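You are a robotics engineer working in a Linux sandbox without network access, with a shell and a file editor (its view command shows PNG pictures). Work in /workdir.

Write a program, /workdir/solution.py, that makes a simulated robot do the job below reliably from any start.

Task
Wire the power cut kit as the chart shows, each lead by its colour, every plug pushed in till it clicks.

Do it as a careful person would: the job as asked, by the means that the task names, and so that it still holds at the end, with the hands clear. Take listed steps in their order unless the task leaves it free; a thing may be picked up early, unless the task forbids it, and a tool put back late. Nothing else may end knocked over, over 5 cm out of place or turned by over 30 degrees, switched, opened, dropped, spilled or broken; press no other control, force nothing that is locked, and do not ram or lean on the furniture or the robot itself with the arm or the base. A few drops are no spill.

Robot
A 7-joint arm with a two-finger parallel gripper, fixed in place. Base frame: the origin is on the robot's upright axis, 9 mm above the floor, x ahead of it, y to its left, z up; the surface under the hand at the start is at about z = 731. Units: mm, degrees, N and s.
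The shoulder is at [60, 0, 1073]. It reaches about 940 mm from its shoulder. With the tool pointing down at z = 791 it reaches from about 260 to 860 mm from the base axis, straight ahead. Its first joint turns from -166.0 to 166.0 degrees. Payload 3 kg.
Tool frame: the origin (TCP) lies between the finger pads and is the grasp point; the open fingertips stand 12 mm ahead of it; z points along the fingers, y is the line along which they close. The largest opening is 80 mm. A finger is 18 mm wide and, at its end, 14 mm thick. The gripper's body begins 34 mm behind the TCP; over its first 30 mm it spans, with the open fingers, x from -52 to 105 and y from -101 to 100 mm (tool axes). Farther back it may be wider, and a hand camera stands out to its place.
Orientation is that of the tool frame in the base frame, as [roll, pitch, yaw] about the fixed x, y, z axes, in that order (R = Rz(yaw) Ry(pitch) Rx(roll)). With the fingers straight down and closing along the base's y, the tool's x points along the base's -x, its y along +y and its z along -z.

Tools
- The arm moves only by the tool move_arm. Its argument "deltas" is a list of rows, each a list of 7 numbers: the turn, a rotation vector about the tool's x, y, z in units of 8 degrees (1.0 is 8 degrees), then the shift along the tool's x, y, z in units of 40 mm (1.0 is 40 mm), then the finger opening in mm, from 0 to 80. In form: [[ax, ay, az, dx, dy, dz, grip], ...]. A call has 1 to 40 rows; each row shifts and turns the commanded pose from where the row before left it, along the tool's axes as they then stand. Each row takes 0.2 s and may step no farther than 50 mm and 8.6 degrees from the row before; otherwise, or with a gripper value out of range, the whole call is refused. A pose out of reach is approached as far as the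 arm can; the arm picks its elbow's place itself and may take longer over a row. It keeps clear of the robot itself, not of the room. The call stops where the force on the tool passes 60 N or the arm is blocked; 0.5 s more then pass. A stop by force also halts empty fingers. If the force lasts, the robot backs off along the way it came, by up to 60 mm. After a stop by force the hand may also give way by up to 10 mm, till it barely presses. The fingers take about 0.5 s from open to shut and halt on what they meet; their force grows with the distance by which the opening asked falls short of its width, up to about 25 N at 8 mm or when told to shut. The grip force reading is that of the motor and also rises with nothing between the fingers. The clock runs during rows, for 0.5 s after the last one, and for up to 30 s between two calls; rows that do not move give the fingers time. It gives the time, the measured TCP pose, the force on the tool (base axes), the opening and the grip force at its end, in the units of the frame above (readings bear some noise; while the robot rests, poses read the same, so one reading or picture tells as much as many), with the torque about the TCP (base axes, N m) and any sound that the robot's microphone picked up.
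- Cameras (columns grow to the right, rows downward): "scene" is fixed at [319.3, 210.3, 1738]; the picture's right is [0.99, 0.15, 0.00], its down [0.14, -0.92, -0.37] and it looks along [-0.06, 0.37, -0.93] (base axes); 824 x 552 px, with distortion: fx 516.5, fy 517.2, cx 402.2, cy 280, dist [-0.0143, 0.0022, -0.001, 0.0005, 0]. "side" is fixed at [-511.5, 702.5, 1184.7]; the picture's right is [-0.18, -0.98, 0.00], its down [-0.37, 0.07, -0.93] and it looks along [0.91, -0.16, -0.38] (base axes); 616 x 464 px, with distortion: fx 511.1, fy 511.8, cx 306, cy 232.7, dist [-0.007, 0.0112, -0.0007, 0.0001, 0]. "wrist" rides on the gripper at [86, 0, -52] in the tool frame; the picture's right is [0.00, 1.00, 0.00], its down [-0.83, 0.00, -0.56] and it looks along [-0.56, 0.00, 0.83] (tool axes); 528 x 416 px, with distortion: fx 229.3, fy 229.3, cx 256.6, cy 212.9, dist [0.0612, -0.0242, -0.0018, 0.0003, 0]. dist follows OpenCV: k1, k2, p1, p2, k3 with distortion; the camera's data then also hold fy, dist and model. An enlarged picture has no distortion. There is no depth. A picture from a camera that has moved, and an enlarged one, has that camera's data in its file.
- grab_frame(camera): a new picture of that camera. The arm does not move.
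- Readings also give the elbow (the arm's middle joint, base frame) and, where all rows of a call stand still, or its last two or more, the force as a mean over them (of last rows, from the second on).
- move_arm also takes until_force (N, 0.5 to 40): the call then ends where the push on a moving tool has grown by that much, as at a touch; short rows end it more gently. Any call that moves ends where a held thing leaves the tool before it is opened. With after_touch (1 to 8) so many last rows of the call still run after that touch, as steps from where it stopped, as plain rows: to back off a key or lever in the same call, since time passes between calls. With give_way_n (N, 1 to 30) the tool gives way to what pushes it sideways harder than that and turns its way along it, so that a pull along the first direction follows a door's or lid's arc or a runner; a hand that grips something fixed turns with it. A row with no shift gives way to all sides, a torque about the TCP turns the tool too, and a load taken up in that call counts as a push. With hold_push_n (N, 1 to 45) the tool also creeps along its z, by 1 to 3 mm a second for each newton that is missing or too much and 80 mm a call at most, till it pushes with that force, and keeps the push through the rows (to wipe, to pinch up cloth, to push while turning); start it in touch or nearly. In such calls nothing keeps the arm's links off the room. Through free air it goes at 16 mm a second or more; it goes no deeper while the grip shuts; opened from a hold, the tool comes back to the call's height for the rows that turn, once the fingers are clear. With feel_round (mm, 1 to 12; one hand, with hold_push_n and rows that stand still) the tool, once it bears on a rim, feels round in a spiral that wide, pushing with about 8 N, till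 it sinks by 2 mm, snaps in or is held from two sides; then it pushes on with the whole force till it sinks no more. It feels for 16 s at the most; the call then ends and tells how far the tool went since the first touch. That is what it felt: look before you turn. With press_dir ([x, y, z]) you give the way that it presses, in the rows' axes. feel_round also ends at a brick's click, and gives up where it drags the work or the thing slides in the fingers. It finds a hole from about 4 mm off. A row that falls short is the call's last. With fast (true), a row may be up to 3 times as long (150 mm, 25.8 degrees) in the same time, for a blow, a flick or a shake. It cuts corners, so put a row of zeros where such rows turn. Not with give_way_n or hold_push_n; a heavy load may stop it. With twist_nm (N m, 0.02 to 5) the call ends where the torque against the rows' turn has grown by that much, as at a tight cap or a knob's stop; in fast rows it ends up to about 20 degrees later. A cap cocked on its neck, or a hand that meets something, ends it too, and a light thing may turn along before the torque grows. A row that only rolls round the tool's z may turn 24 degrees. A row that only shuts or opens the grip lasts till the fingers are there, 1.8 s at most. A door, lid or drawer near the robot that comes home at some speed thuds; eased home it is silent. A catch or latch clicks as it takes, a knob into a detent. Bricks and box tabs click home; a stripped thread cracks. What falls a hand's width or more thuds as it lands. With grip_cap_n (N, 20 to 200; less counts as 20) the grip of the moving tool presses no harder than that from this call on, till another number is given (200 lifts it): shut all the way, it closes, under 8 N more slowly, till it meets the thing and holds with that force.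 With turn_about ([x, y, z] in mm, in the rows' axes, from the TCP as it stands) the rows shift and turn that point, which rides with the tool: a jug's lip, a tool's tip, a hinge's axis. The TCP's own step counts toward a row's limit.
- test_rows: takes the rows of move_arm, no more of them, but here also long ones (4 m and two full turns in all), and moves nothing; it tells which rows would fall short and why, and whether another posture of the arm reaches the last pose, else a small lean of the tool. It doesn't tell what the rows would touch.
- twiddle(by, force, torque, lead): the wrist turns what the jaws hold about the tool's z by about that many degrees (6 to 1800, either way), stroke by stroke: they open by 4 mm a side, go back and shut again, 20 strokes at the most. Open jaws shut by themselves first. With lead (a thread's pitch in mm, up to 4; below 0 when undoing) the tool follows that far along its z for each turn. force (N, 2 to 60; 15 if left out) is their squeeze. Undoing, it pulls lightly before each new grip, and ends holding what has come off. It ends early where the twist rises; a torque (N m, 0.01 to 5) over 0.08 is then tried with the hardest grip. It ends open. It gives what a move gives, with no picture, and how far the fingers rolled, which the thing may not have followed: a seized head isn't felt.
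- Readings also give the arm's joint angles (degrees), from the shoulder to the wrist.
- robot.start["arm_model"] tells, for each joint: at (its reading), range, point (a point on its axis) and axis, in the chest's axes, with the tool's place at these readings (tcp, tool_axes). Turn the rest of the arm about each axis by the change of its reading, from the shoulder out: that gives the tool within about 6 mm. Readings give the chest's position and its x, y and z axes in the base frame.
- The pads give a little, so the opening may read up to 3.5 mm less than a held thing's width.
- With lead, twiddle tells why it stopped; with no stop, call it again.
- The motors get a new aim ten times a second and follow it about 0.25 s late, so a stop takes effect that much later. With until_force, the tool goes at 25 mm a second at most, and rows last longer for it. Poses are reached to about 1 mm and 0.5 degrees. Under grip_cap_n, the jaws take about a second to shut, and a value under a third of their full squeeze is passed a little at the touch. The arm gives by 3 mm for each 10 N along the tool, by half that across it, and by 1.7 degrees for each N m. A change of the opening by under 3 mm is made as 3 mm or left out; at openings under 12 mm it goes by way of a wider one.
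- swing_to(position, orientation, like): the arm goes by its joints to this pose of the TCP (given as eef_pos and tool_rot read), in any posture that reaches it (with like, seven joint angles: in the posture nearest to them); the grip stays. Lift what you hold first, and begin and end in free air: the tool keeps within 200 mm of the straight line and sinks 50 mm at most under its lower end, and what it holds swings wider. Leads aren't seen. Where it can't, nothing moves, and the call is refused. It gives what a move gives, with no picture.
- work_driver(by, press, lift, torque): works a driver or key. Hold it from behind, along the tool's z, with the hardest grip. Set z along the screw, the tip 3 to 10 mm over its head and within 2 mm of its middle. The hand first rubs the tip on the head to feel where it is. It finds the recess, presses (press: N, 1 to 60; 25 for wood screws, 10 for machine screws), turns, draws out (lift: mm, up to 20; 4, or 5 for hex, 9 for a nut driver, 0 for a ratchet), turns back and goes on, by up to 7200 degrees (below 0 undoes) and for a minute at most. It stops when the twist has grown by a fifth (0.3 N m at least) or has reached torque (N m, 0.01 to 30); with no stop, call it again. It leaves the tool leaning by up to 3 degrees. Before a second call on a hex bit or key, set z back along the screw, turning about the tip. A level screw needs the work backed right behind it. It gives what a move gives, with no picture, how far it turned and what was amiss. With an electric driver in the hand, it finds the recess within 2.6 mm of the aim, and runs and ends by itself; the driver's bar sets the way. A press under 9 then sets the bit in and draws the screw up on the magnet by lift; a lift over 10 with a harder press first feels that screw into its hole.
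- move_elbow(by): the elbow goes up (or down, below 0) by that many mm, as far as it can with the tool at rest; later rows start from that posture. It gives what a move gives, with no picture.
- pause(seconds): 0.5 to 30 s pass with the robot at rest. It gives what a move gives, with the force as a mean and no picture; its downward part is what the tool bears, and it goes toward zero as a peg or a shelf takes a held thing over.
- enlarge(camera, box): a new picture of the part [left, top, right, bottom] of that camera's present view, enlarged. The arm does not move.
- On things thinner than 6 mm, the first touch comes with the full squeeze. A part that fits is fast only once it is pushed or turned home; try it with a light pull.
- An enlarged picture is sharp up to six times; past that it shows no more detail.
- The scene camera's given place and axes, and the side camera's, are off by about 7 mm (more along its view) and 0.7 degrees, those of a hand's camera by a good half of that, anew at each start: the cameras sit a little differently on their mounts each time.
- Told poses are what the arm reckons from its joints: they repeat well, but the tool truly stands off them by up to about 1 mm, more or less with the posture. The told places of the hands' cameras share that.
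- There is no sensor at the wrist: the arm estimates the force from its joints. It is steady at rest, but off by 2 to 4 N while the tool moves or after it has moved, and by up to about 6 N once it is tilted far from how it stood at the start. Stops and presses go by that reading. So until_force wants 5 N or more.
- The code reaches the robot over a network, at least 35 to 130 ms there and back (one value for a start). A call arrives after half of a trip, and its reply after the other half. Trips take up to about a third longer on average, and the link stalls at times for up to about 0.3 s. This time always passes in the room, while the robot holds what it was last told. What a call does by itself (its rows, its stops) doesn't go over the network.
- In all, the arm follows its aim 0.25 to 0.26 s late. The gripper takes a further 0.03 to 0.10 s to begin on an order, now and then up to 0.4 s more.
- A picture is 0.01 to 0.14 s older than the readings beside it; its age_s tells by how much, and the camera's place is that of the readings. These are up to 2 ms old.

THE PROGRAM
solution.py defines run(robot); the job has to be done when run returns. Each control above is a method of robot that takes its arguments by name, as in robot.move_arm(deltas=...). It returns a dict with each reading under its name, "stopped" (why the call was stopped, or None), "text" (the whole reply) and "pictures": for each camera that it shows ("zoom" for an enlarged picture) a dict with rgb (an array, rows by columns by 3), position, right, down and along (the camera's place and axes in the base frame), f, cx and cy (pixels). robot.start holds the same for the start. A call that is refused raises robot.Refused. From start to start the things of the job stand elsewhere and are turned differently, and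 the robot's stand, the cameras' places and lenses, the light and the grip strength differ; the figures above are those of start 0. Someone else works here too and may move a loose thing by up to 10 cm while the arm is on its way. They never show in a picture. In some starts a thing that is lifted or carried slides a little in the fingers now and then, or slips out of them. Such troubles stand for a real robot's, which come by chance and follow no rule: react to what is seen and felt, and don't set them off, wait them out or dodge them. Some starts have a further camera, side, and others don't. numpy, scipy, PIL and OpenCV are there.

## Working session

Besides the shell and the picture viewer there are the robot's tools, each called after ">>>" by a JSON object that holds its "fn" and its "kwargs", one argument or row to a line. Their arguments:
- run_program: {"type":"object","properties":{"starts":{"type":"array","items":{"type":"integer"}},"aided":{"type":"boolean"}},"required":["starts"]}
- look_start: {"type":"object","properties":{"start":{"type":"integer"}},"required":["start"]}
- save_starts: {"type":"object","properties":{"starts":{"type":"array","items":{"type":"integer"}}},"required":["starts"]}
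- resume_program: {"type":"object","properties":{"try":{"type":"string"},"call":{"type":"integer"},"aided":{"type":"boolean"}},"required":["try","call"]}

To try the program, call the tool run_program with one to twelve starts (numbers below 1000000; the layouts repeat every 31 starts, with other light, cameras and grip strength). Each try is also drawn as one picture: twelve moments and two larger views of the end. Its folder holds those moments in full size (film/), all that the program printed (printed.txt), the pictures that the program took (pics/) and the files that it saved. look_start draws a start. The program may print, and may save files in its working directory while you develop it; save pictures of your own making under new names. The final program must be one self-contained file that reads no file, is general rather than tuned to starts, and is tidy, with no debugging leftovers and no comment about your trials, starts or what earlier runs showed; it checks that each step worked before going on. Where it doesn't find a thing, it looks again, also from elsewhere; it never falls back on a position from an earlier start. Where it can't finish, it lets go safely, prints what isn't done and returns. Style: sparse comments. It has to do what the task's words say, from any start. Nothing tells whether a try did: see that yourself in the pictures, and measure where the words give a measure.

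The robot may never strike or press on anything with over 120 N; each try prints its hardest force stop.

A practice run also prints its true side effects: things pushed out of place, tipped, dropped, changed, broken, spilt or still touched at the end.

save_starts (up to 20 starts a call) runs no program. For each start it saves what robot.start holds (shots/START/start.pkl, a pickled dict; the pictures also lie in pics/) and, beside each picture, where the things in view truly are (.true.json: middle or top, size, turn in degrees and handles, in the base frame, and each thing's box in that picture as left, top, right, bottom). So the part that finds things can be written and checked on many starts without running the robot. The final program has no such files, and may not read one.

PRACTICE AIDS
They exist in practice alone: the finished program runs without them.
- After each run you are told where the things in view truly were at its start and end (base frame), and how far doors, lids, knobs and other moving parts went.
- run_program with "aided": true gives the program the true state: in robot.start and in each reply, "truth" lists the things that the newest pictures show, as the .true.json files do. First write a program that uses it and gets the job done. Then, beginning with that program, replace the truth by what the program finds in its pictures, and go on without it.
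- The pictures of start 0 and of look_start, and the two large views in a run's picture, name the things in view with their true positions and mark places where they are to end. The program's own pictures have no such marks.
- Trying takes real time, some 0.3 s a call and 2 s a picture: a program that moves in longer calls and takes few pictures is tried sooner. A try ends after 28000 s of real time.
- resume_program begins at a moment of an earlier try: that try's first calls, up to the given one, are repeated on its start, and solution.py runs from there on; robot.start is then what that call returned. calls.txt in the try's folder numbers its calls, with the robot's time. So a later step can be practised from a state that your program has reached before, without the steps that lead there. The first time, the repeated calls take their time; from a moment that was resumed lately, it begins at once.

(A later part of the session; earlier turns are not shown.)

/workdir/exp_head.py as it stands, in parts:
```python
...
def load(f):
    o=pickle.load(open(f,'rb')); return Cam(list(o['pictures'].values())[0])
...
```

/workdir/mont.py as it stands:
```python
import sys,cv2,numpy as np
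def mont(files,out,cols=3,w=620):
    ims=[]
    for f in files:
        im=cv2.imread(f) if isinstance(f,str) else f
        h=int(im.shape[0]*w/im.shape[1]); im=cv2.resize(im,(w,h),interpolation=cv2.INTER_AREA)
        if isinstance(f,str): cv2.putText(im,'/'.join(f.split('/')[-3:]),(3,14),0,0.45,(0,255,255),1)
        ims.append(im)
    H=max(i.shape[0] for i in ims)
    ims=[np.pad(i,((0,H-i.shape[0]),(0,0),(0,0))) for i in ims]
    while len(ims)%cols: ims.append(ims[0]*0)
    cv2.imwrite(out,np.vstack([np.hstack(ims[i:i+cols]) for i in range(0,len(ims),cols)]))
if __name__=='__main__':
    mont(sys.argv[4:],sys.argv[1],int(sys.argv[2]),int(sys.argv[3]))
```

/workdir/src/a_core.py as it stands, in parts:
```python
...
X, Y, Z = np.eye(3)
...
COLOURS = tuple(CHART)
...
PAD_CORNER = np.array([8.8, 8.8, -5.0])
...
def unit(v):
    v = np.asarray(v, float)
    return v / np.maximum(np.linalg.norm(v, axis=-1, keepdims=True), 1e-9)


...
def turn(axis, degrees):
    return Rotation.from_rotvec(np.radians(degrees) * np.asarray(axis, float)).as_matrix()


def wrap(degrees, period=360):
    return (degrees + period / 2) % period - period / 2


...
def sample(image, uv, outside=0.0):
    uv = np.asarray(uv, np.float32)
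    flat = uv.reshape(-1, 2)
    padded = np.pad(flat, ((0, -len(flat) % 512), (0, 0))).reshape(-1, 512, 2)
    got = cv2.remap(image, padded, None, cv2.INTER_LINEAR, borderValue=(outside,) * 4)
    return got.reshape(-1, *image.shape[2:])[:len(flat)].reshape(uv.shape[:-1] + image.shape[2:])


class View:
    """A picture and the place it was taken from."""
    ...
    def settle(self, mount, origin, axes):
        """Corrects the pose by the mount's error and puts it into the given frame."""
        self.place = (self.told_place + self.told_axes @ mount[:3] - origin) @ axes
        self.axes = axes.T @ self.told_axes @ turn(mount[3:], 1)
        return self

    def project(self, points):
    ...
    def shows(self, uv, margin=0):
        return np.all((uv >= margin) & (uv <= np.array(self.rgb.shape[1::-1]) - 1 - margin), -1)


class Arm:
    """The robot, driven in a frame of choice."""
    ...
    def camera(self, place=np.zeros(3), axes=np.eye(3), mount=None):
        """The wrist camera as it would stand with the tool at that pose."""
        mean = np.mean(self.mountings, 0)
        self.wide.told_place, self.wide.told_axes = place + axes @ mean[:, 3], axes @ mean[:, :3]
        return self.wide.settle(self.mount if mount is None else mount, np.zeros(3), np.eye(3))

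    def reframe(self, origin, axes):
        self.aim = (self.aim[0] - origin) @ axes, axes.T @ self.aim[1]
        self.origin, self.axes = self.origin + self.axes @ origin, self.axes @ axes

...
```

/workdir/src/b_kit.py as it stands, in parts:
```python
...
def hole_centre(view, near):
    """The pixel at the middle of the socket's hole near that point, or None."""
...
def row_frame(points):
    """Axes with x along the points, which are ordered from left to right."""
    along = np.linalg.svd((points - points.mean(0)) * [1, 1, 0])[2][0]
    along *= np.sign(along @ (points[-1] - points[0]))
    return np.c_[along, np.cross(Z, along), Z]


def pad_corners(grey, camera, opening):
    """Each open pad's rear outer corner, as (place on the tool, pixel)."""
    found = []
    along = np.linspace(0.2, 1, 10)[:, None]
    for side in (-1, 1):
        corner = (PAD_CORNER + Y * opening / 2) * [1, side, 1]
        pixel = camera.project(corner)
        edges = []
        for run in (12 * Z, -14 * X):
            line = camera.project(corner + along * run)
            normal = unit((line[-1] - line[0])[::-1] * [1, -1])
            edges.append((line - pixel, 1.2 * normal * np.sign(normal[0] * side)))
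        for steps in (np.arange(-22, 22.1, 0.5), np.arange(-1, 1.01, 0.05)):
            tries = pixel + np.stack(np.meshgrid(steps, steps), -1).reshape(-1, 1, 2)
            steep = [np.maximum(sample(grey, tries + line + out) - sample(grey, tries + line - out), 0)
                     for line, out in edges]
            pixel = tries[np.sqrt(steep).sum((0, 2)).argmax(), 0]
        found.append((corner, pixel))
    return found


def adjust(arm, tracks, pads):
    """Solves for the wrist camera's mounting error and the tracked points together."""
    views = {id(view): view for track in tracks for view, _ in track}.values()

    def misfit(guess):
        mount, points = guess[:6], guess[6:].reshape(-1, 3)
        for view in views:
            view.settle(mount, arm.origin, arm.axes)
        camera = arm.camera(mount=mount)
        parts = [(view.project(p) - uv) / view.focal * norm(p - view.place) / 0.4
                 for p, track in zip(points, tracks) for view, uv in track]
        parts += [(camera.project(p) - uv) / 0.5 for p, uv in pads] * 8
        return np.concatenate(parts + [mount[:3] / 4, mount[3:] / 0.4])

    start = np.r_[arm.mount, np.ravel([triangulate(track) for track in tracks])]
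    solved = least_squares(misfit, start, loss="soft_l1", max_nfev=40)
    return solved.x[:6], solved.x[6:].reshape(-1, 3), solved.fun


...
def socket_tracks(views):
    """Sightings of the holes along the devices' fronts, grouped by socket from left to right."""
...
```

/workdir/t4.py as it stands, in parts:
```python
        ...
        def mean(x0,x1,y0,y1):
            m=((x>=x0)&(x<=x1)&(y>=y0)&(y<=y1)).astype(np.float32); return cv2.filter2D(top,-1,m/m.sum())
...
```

```bash
cd /workdir; cat > off.py <<'E'
import glob,pickle,json,sys,time
exec(''.join(open(f).read() for f in sorted(glob.glob('/workdir/src/[a-z]_*.py'))))
from mont import mont
np.set_printoptions(precision=2,suppress=True,linewidth=200)
def mkview(d):
    v=View.__new__(View); v.__dict__.update(d); return v
def loadrun(f):
    D=pickle.load(open(f,'rb')); arm=Arm.__new__(Arm); arm.__dict__.update(D['arm']); arm.wide=mkview(D['wide'])
    for k in ('hub','sock','survey'): D[k]=[mkview(d).settle(arm.mount,arm.origin,arm.axes) for d in D[k]]
    return arm,D
E
cat > t5.py <<'E'
from off import *
EST=[]
for f in sorted(glob.glob('runs/01[01]*/data.pkl')):
    arm,D=loadrun(f); t=time.time()
    vs=D['hub']+D['sock']
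    tr=socket_tracks(vs)
    pads=pad_corners(np.mean([v.rgb.mean(2) for v in vs],0).astype(np.float32),arm.camera(),80)
    m,P,r=adjust(arm,tr,pads)
    arm.mount=m; ax=row_frame(P); o=P[4]-40*Z; arm.reframe(o,ax); P=(P-o)@ax
    for v in vs+D['survey']: v.settle(m,arm.origin,arm.axes)
    tr=[[(v,hole_centre(v,p)) for v in vs+D['survey'] if unit(p-v.place)[1]>.55] for p in P]
    tr=[[s for s in t if s[1] is not None] for t in tr]
    m2,P2,r2=adjust(arm,tr,pads)
    tz=np.median([t['foot_top_z'][0] for t in D['truth'] if 'plug' in t['name']])
    print(f,[len(t) for t in tr],m,m2,np.std(r2).round(2),r2[-10:-6],'%.1f'%(time.time()-t)); print('   x',P2[:,0].round(),'y',P2[:,1].round(1),'z',(P2[:,2]+arm.origin[2]-tz).round(1))
    EST.append(m2)
    arm.mount=m2; o=P2[4]*[1,1,0]+Z*(tz-arm.origin[2]); ax=row_frame(P2); arm.reframe(o,ax)
    for v in D['survey']: v.settle(m2,arm.origin,arm.axes)
    pickle.dump(dict(arm={k:v for k,v in arm.__dict__.items() if k!='wide'},wide=D['wide'],hub=[],sock=[v.__dict__ for v in vs],survey=[v.__dict__ for v in D['survey']],truth=D['truth'],sockets=(P2-o)@ax),open('v/cal_%s.pkl'%f.split('start')[1].split('/')[0],'wb'))
print(np.mean(EST,0),np.std(EST,0))
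E
python3 t5.py
```

```text
runs/010_start0/data.pkl [5, 9, 8, 11, 12, 11, 10, 9, 10, 5] [ 1.51  3.35  1.91 -0.11  0.3  -0.  ] [ 1.76  3.49  1.83 -0.01  0.18  0.03] 0.64 [ 0.07 -0.25 -0.07  0.22] 2.2
   x [-285. -178.  -84.  -42.    0.   42.   84.  157.  225.  319.] y [ 1.2  0.7  0.4  0.1  0.  -0.1 -0.4 -0.5 -0.8  1. ] z [39.3 39.4 39.3 39.4 39.2 39.2 39.3 39.1 39.1 36.7]
runs/010_start4/data.pkl [5, 9, 9, 11, 12, 11, 10, 10, 8, 5] [-0.86  2.04 -1.87 -0.84  0.29  0.18] [-0.8   2.09 -1.95 -0.78  0.27  0.23] 0.9 [ 0.16  0.55 -0.15 -0.42] 2.3
   x [-287. -178.  -80.  -40.    0.   40.   80.  157.  226.  318.] y [ 1.6 -0.3 -0.1 -0.4 -0.3  0.1 -0.4  0.5  0.7  1.2] z [39.  39.1 39.  39.1 39.  38.9 39.2 39.2 39.  39. ]
runs/010_start9/data.pkl [5, 10, 9, 10, 11, 10, 10, 9, 10, 6] [ 0.38 -0.32  2.79 -0.55 -0.07  0.28] [ 0.65 -0.27  2.73 -0.51 -0.2   0.32] 0.89 [ 0.11  0.27 -0.1  -0.25] 2.0
   x [-285. -178.  -83.  -41.    0.   42.   84.  157.  226.  317.] y [ 0.6  0.6  0.4  0.   0.  -0.  -0.1  0.1  0.2  0.6] z [40.2 39.9 40.  40.3 40.3 40.2 40.3 40.2 40.1 39.5]
runs/011_start1/data.pkl [5, 9, 9, 9, 10, 8, 11, 9, 8, 7] [ 2.51 -2.14 -3.71 -0.16  0.09  0.19] [ 2.61 -2.05 -3.77 -0.1   0.04  0.19] 0.65 [ 0.05 -0.2  -0.06  0.17] 2.1
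   x [-287. -178.  -78.  -39.    0.   39.   78.  157.  226.  314.] y [ 0.1 -1.4 -1.2 -0.9 -0.6 -0.1  0.1  1.2  1.2 -2.6] z [36.6 36.5 36.7 36.6 36.5 36.4 36.5 36.6 36.4 41.4]
runs/011_start13/data.pkl [6, 6, 9, 8, 9, 8, 11, 9, 8, 7] [ 1.66  1.21 -0.04 -0.06 -0.25  0.2 ] [ 1.77  1.21 -0.03 -0.07 -0.31  0.19] 0.46 [-0.05 -0.46  0.04  0.37] 1.9
   x [-287. -178.  -78.  -39.    0.   39.   78.  157.  226.  317.] y [ 2.4  0.3  0.1 -0.1  0.1  0.2  0.3  1.4  1.   0.7] z [36.9 37.  37.1 37.2 37.2 37.2 37.4 37.2 37.1 37.6]
runs/011_start14/data.pkl [5, 8, 9, 10, 10, 8, 12, 9, 8, 7] [2.06 0.06 1.4  0.05 0.22 0.04] [2.1  0.06 1.34 0.08 0.2  0.03] 0.46 [ 0.18 -0.08 -0.18  0.15] 2.0
   x [-285. -178.  -83.  -42.    0.   42.   84.  157.  225.  318.] y [ 0.5  0.   0.1 -0.2 -0.  -0.2 -0.1  0.1  0.1  1.7] z [40.5 40.6 40.5 40.6 40.5 40.5 40.5 40.5 40.3 38.4]
runs/011_start17/data.pkl [6, 7, 10, 9, 10, 7, 10, 9, 8, 8] [  0.28  -1.95 -10.32  -0.57   0.5   -0.36] [  0.72  -2.65 -10.43  -0.61   0.34  -0.22] 3.99 [  0.42  15.49  -0.38 -10.87] 2.3
   x [-286. -178.  -82.  -40.    0.   42.   83.  158.  226.  317.] y [ 0.7  0.  -0.5 -0.5 -0.4 -0.3 -0.5 -0.4 -0.1 -1.9] z [36.4 36.4 36.4 36.4 36.3 36.4 36.6 36.5 36.3 37.6]
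runs/011_start19/data.pkl [5, 7, 10, 9, 10, 8, 10, 9, 8, 8] [ 0.71  0.65 -2.88 -0.5  -0.01  0.35] [ 0.57  0.56 -2.92 -0.53  0.07  0.37] 0.64 [ 0.2   0.49 -0.19 -0.39] 2.0
   x [-287. -178.  -79.  -40.   -0.   39.   79.  157.  225.  314.] y [ 0.4 -1.  -0.6 -0.6 -0.2  0.1  0.6  1.7  1.5 -1.8] z [38.3 38.3 38.4 38.5 38.5 38.5 38.4 38.4 38.5 43.3]
runs/011_start22/data.pkl [5, 8, 9, 10, 10, 9, 11, 8, 8, 7] [ 0.85  3.43  0.74  0.13  0.36 -0.06] [ 1.07  3.32  0.72  0.08  0.26 -0.02] 0.69 [ 0.2  -0.17 -0.21  0.25] 2.1
   x [-288. -178.  -78.  -39.    0.   39.   78.  157.  227.  315.] y [ 2.1 -0.1  0.2  0.1  0.4  0.8  0.9  2.2  1.8 -1.8] z [37.8 37.9 37.7 38.  38.  37.9 37.9 38.  38.  42.9]
runs/011_start29/data.pkl [5, 8, 10, 9, 10, 8, 11, 9, 8, 7] [ 4.59  1.5  -4.32 -0.08  0.36 -0.31] [ 4.52  0.22 -4.47 -0.12  0.4  -0.28] 3.93 [ 0.43 16.43 -0.39 -9.19] 2.2
   x [-286. -179.  -84.  -42.   -0.   41.   83.  157.  225.  318.] y [-1.9 -1.8 -2.  -1.7 -1.9 -1.8 -2.  -1.7 -2.  -0.9] z [37.7 37.4 37.4 37.3 37.3 37.3 37.2 37.2 37.4 35.8]
runs/011_start3/data.pkl [5, 7, 10, 9, 10, 8, 10, 9, 8, 7] [ 2.29  3.2   0.08  0.01 -0.1   0.83] [ 1.97  3.11  0.05 -0.02  0.06  0.81] 1.15 [ 0.2   0.85 -0.18 -0.6 ] 2.2
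   x [-287. -178.  -81.  -40.   -0.   40.   80.  157.  226.  314.] y [-1.2 -0.8 -1.2 -0.7 -0.6 -0.1  0.5  1.8  1.6 -2.5] z [39.3 38.5 38.6 38.5 38.6 38.5 38.2 38.  38.  43.2]
runs/011_start6/data.pkl [5, 8, 10, 10, 10, 8, 11, 10, 8, 7] [ 1.96  0.12  7.96 -0.03  0.33  0.46] [ 2.43  0.15  7.97 -0.02  0.11  0.55] 0.9 [-0.01  0.17  0.02 -0.22] 2.4
   x [-286. -177.  -81.  -40.    1.   41.   82.  158.  226.  315.] y [ 2.1  0.8  1.   0.3  0.5  0.2  0.8  1.1  1.2 -2.2] z [38.9 39.1 38.9 39.3 39.2 39.4 39.  39.1 38.8 42.9]
[ 1.61  0.77 -0.74 -0.22  0.12  0.18] [1.27 1.9  4.33 0.29 0.2  0.3 ]
```

```bash
cd /workdir; python3 - <<'E'
s=open('src/b_kit.py').read()
a=s.index('def pad_corners'); b=s.index('def adjust')
s=s[:a]+'''def pad_corners(grey, camera, opening):
    """Each open pad's rear outer corner, as (place on the tool, pixel)."""
    corners = (PAD_CORNER + Y * opening / 2) * [[1, -1, 1], [1, 1, 1]]

    def match(corner, pixels):
        score = 0
        for run in (12 * Z, -14 * X):
            line = camera.project(corner + np.linspace(0.2, 1, 10)[:, None] * run)
            out = unit((line[-1] - line[0])[::-1] * [1, -1])
            out *= 1.2 * np.sign(out[0] * corner[1])
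            edge = pixels[:, None] + line - camera.project(corner)
            step = sample(grey, edge + out) - sample(grey, edge - out)
            score = score + np.sqrt(np.maximum(step, 0)).sum(1)
        return score

    def lattice(*steps):
        return np.stack(np.meshgrid(*steps), -1).reshape(-1, len(steps))

    across, fine = np.arange(-10, 10.1, 0.4), np.arange(-2.5, 2.51, 0.05)
    shifts = lattice(across, across, np.arange(-16, 16.1)) @ camera.axes.T
    shift = shifts[sum(match(c, camera.project(c + shifts)) for c in corners).argmax()]
    tries = [camera.project(c + shift) + lattice(fine, fine) for c in corners]
    return [(c, t[match(c, t).argmax()]) for c, t in zip(corners, tries)]


'''+s[b:]
open('src/b_kit.py','w').write(s)
E
python3 t5.py | grep -A1 -E "start(17|29)|^\["; cat > t6.py <<'E'
from off import *
ims=[]
for f in sorted(glob.glob('v/cal_*.pkl')):
    arm,D=loadrun(f); im=D['survey'][3].rgb[:290,:,::-1].copy(); cv2.putText(im,f,(3,14),0,.5,(0,255,255)); ims.append(im)
mont(ims,'v/a.jpg',3,640)
E
python3 t6.py
```

```text
runs/011_start17/data.pkl [6, 7, 10, 9, 10, 7, 10, 9, 8, 8] [  1.62  -0.23 -12.94  -0.38   0.59  -0.23] [  2.14  -0.36 -13.02  -0.42   0.36  -0.18] 1.06 [ 0.32 -0.75 -0.35  0.99] 2.6
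   x [-285. -178.  -81.  -40.    1.   42.   83.  158.  226.  317.] y [ 1.4  0.7  0.5  0.   0.2  0.3  0.3  0.5  0.7 -0.8] z [39.1 39.1 38.9 39.3 39.1 39.2 39.1 39.1 38.8 40.1]
--
runs/011_start29/data.pkl [6, 8, 9, 9, 10, 8, 10, 9, 8, 7] [ 5.98  3.   -6.81  0.12  0.46 -0.15] [ 5.98  2.78 -6.84  0.05  0.43 -0.24] 1.18 [ 0.19 -1.18 -0.21  1.85] 2.6
   x [-286. -178.  -84.  -42.   -0.   42.   84.  157.  225.  318.] y [-0.1 -0.7 -0.8 -0.7 -0.8 -0.7 -0.5 -0.3 -0.7  1. ] z [40.3 40.3 40.2 40.2 40.2 40.2 40.  39.9 40.1 38.3]
--
[ 1.86  1.17 -1.16 -0.19  0.12  0.19] [1.55 1.7  5.03 0.28 0.21 0.29]
```

View /workdir/v/a.jpg

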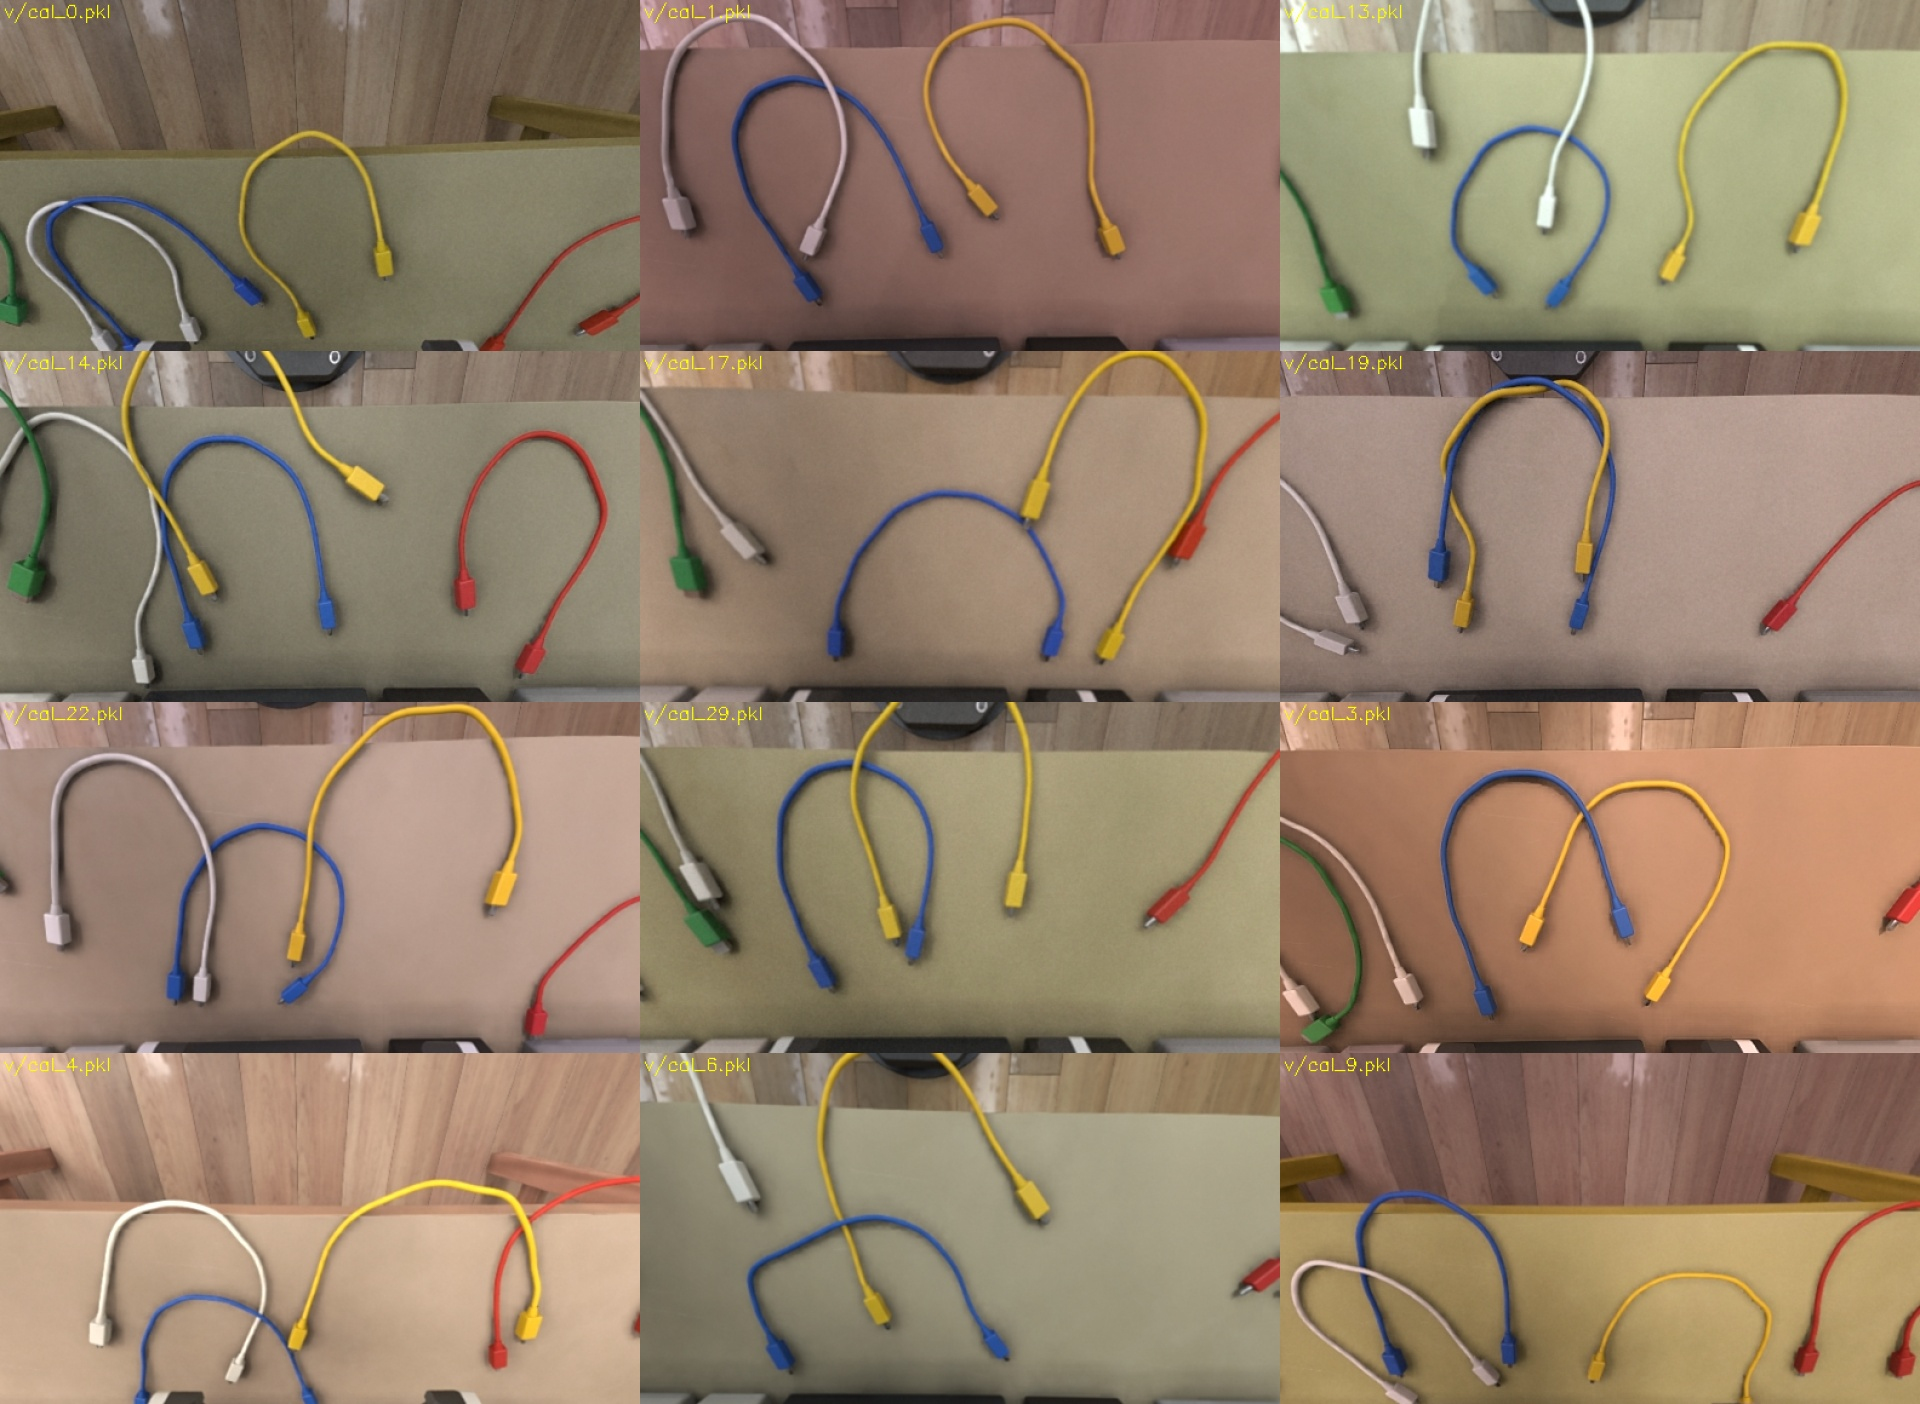

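```bash
cd /workdir
cat >> off.py <<'E'
def true_plugs(arm,truth):
    out=[]
    for t in truth:
        if 'plug' in t['name']:
            g=turn(Z,t['yaw'])@Y@arm.axes
            if g[1]<0: g=-g
            out.append((t['name'].split()[0],(np.array(t['centre'])-arm.origin)@arm.axes,g,t['size']))
    return out
E
cat > t7.py <<'E'
from off import *
A={c:[] for c in COLOURS+('table',)}
for f in sorted(glob.glob('v/cal_*.pkl')):
    arm,D=loadrun(f)
    v=D['sock'][5]; wb=np.median(sample(v.rgb.astype(np.float32),v.project(np.array([p+d*6.5*Z for p in D['sockets'][3:7] for d in(-1,1)]))),0); wb/=wb.mean()
    for c,p,g,sz in true_plugs(arm,D['truth']):
        for v in D['survey']:
            uv=v.project(p+Z*6)
            if not v.shows(uv,10) or uv[1]>270 or abs(uv[0]-256)>170: continue
            col=sample(v.rgb.astype(np.float32),uv); bg=sample(cv2.medianBlur(v.rgb,51).astype(np.float32),uv)
            hsv=lambda k: cv2.cvtColor((k/wb).astype(np.float32).reshape(1,1,3)/255,cv2.COLOR_RGB2HSV)[0,0]
            h=hsv(col); h[0]=wrap(h[0]-90)+90; A[c].append(np.r_[h,col/bg]); h=hsv(bg); h[0]=wrap(h[0]);A['table'].append(np.r_[h,col/bg])
    print(f,wb,np.median(A['table'][-20:],0)[:3],np.median(A['white'][-4:],0)[1:])
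for c in A: print(c);print(np.percentile(A[c],[1,10,50,90,99],axis=0))
E
python3 t7.py
```

```text
v/cal_0.pkl [1.01 0.99 1.  ] [56.94  0.24  0.44] [0.02 0.75 1.91 1.94 2.32]
v/cal_1.pkl [1.08 0.96 0.96] [19.06  0.23  0.46] [0.03 0.77 1.42 1.65 1.87]
v/cal_13.pkl [1.   1.04 0.96] [52.69  0.2   0.57] [0.06 0.97 1.43 1.48 1.84]
v/cal_14.pkl [1.03 1.02 0.95] [38.71  0.13  0.39] [0.05 0.76 1.86 1.94 2.24]
v/cal_17.pkl [1.1  1.   0.89] [28.51  0.1   0.5 ] [0.09 0.83 1.47 1.53 1.79]
v/cal_19.pkl [1.07 0.97 0.96] [33.82  0.12  0.54] [0.04 0.82 1.29 1.36 1.51]
v/cal_22.pkl [1.06 0.97 0.97] [31.28  0.19  0.53] [0.04 0.86 1.43 1.61 1.87]
v/cal_29.pkl [1.04 1.02 0.94] [43.84  0.23  0.51] [0.04 0.82 1.51 1.61 2.06]
v/cal_3.pkl [1.19 0.97 0.84] [26.03  0.22  0.52] [0.18 1.03 1.5  1.91 2.37]
v/cal_4.pkl [1.07 1.01 0.92] [21.98  0.16  0.66] [0.02 0.93 1.38 1.53 1.67]
v/cal_6.pkl [1.03 1.02 0.95] [41.75  0.14  0.48] [0.05 0.76 1.39 1.47 1.72]
v/cal_9.pkl [1.13 0.99 0.88] [54.09  0.26  0.53] [0.1  0.79 1.37 1.41 2.05]
yellow
[[43.72  0.67  0.54  1.2   1.06  0.28]
 [44.67  0.7   0.62  1.24  1.1   0.35]
 [47.29  0.74  0.72  1.37  1.28  0.47]
 [51.77  0.81  0.84  1.6   1.51  0.58]
 [52.86  0.82  0.93  1.85  1.61  0.69]]
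red
[[-8.45  0.63  0.44  0.94  0.31  0.25]
 [-2.76  0.66  0.49  0.99  0.34  0.37]
 [ 0.29  0.69  0.6   1.09  0.42  0.44]
 [ 8.46  0.76  0.73  1.38  0.51  0.6 ]
 [ 9.65  0.8   0.78  1.42  0.54  0.68]]
white
[[-84.48   0.01   0.61   1.23   1.34   1.48]
 [199.     0.02   0.71   1.31   1.38   1.64]
 [230.84   0.05   0.8    1.43   1.55   1.88]
 [246.03   0.1    0.99   1.84   1.94   2.31]
 [261.89   0.19   1.06   2.02   2.11   2.48]]
blue
[[216.99   0.67   0.43   0.27   0.52   1.11]
 [219.47   0.7    0.5    0.31   0.56   1.35]
 [221.31   0.73   0.6    0.35   0.69   1.5 ]
 [224.78   0.76   0.74   0.42   0.79   1.79]
 [226.2    0.77   0.81   0.47   0.87   2.08]]
green
[[120.87   0.46   0.36   0.4    0.85   0.52]
 [124.18   0.48   0.4    0.41   0.89   0.58]
 [130.91   0.51   0.49   0.47   1.01   0.72]
 [137.74   0.55   0.57   0.58   1.18   0.85]
 [142.21   0.56   0.63   0.69   1.29   0.94]]
table
[[-23.43   0.06   0.34   0.29   0.33   0.28]
 [ 19.75   0.11   0.4    0.35   0.42   0.4 ]
 [ 38.55   0.2    0.51   1.12   1.05   0.72]
 [ 56.75   0.27   0.62   1.53   1.58   1.91]
 [ 71.92   0.31   0.71   1.95   2.05   2.38]]
```

```bash
cd /workdir && ls && cat src/a_core.py
```

```text
base.py
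cam.py
exp_head.py
geo.py
mont.py
off.py
pics
runs
shots
solution.py
src
start0
t1.py
t2.py
t3.py
t4.py
t5.py
t6.py
t7.py
v
"""Wires the power cut kit: five leads, each from its hub socket to its device.

Places are given in the kit's frame: the origin is on the table under the hub's middle
socket, x runs to the right along the devices' fronts, y into them and z up.
"""
from dataclasses import dataclass, replace

import cv2
import numpy as np
from scipy import ndimage, sparse
from scipy.optimize import least_squares
from scipy.spatial import cKDTree
from scipy.spatial.transform import Rotation

X, Y, Z = np.eye(3)

SOCKETS = ("solar panel", "battery pack", "hub solar", "hub battery", "hub lamp",
           "hub router", "hub radio", "standby lamp", "router", "weather radio")
# Each lead's left and right socket.
CHART = {
    "yellow": ("solar panel", "hub solar"),
    "red": ("battery pack", "hub battery"),
    "white": ("hub lamp", "standby lamp"),
    "blue": ("hub router", "router"),
    "green": ("hub radio", "weather radio"),
}
COLOURS = tuple(CHART)

ROUGH_TABLE = 740.0
SOCKET_HEIGHT = 40.0
HUB_PITCH = 42.0
PAD_CORNER = np.array([8.8, 8.8, -5.0])
TILT = 28.0


class Trouble(Exception):
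    """A step did not work."""


def unit(v):
    v = np.asarray(v, float)
    return v / np.maximum(np.linalg.norm(v, axis=-1, keepdims=True), 1e-9)


def norm(v):
    return np.linalg.norm(v, axis=-1)


def turn(axis, degrees):
    return Rotation.from_rotvec(np.radians(degrees) * np.asarray(axis, float)).as_matrix()


def wrap(degrees, period=360):
    return (degrees + period / 2) % period - period / 2


def heading(v):
    return float(np.degrees(np.arctan2(-v[0], v[1])))


def hand(yaw=0.0, tilt=0.0, roll=0.0):
    """Tool axes facing y with the camera behind, the fingertips tilted forward."""
    return turn(Z, yaw) @ turn(Y, roll) @ turn(X, tilt) @ np.c_[-Y, -X, -Z]


def sample(image, uv, outside=0.0):
    uv = np.asarray(uv, np.float32)
    flat = uv.reshape(-1, 2)
    padded = np.pad(flat, ((0, -len(flat) % 512), (0, 0))).reshape(-1, 512, 2)
    got = cv2.remap(image, padded, None, cv2.INTER_LINEAR, borderValue=(outside,) * 4)
    return got.reshape(-1, *image.shape[2:])[:len(flat)].reshape(uv.shape[:-1] + image.shape[2:])


class View:
    """A picture and the place it was taken from."""

    def __init__(self, picture):
        self.rgb = picture["rgb"]
        self.told_place = np.array(picture["position"], float)
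        axes = np.c_[picture["right"], picture["down"], picture["along"]]
        self.told_axes = Rotation.from_matrix(axes).as_matrix()
        self.place, self.axes = self.told_place, self.told_axes
        self.focal = np.array([picture["f"], picture.get("fy", picture["f"])], float)
        self.centre = np.array([picture["cx"], picture["cy"]], float)
        self.dist = np.array(picture.get("dist", np.zeros(5)), float)

    def settle(self, mount, origin, axes):
        """Corrects the pose by the mount's error and puts it into the given frame."""
        self.place = (self.told_place + self.told_axes @ mount[:3] - origin) @ axes
        self.axes = axes.T @ self.told_axes @ turn(mount[3:], 1)
        return self

    def project(self, points):
        q = (np.asarray(points) - self.place) @ self.axes
        depth = np.maximum(q[..., 2], 1.0)
        x, y = q[..., 0] / depth, q[..., 1] / depth
        k1, k2, p1, p2, k3 = self.dist
        r2 = np.minimum(x * x + y * y, 2.4)
        gain = 1 + r2 * (k1 + r2 * (k2 + r2 * k3))
        u = x * gain + 2 * p1 * x * y + p2 * (r2 + 2 * x * x)
        v = y * gain + 2 * p2 * x * y + p1 * (r2 + 2 * y * y)
        return np.stack([u, v], -1) * self.focal + self.centre

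    def rays(self, uv):
        uv = np.asarray(uv, float)
        plain = ((uv - self.centre) / self.focal).reshape(-1, 1, 2)
        q = cv2.undistortPoints(plain, np.eye(3), self.dist).reshape(uv.shape)
        return unit(q @ self.axes[:, :2].T + self.axes[:, 2])

    def hit(self, uv, axis, level):
        """Where the pixels' rays meet the plane on which that coordinate equals level."""
        rays = self.rays(uv)
        return self.place + rays * ((level - self.place[axis]) / (rays[..., axis, None] + 1e-9))

    def shows(self, uv, margin=0):
        return np.all((uv >= margin) & (uv <= np.array(self.rgb.shape[1::-1]) - 1 - margin), -1)


class Arm:
    """The robot, driven in a frame of choice."""

    def __init__(self, robot):
        self.robot = robot
        self.origin, self.axes = np.zeros(3), np.eye(3)
        self.mount = np.zeros(6)
        self.grip = 80.0
        self.reading = robot.start
        self.aim = self.pose
        self.wide = View(robot.start["pictures"]["wrist"])
        self.mountings = []
        self.note_mounting(self.wide)

    def note_mounting(self, view):
        axes = self.axes @ self.pose[1]
        self.mountings.append(np.c_[axes.T @ view.told_axes,
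                                    (view.told_place - self.reading["eef_pos"]) @ axes])

    def camera(self, place=np.zeros(3), axes=np.eye(3), mount=None):
        """The wrist camera as it would stand with the tool at that pose."""
        mean = np.mean(self.mountings, 0)
        self.wide.told_place, self.wide.told_axes = place + axes @ mean[:, 3], axes @ mean[:, :3]
        return self.wide.settle(self.mount if mount is None else mount, np.zeros(3), np.eye(3))

    def reframe(self, origin, axes):
        self.aim = (self.aim[0] - origin) @ axes, axes.T @ self.aim[1]
        self.origin, self.axes = self.origin + self.axes @ origin, self.axes @ axes

    @property
    def pose(self):
        axes = Rotation.from_euler("xyz", self.reading["tool_rot"], degrees=True).as_matrix()
        return (np.array(self.reading["eef_pos"]) - self.origin) @ self.axes, self.axes.T @ axes

    @property
    def force(self):
        return np.array(self.reading["force"]) @ self.axes

    @property
    def opening(self):
        return self.reading["opening"]

    def heard(self, *sounds):
        lines = [s for s in self.reading["text"].splitlines() if s.startswith("heard")]
        return any(sound in line for sound in sounds for line in lines)

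    def rows(self, poses, step=40.0, swing=8.0):
        rows, (place, axes) = [], self.aim
        for goal, goal_axes in poses:
            spin = Rotation.from_matrix(axes.T @ goal_axes).as_rotvec(degrees=True)
            shift = np.asarray(goal, float) - place
            n = int(max(norm(shift) / step, norm(spin) / swing)) + 1
            for i in range(n):
                local = shift @ (axes @ turn(spin, i / n))
                rows.append([float(v) for v in (*spin / n / 8, *local / n / 40, self.grip)])
            place, axes = place + shift, goal_axes
        return rows

    def move(self, *poses, step=40.0, swing=8.0, **options):
        """Goes through the poses in straight lines; False if the arm was stopped."""
        rows = self.rows(poses, step, swing)
        for i in range(0, len(rows), 40):
            self.reading = self.robot.move_arm(deltas=rows[i:i + 40], **options)
            if self.reading["stopped"]:
                self.aim = self.pose
                return False
        self.aim = np.asarray(poses[-1][0], float), poses[-1][1]
        if norm(self.force) < 6 and norm(self.aim[0] - self.pose[0]) > 3:
            self.aim = self.pose
        return True

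    def shift(self, by, **options):
        return self.move((self.aim[0] + by, self.aim[1]), **options)

        self.grip = float(np.clip(opening, 0, 80))
        self.reading = self.robot.move_arm(deltas=[[0, 0, 0, 0, 0, 0, self.grip]])

    def look(self, at=None, zoom=1.0):
        """A wrist picture, whole or enlarged about a point."""
        if at is None:
            view = View(self.robot.grab_frame(camera="wrist")["pictures"]["wrist"])
            self.note_mounting(view)
        else:
            size = np.array(self.wide.rgb.shape[1::-1])
            half = size / zoom / 2
            middle = np.clip(self.camera(*self.pose).project(at), half, size - half)
            box = [int(v) for v in (*(middle - half), *(middle + half))]
            view = View(self.robot.enlarge(camera="wrist", box=box)["pictures"]["zoom"])
        return view.settle(self.mount, self.origin, self.axes)
```

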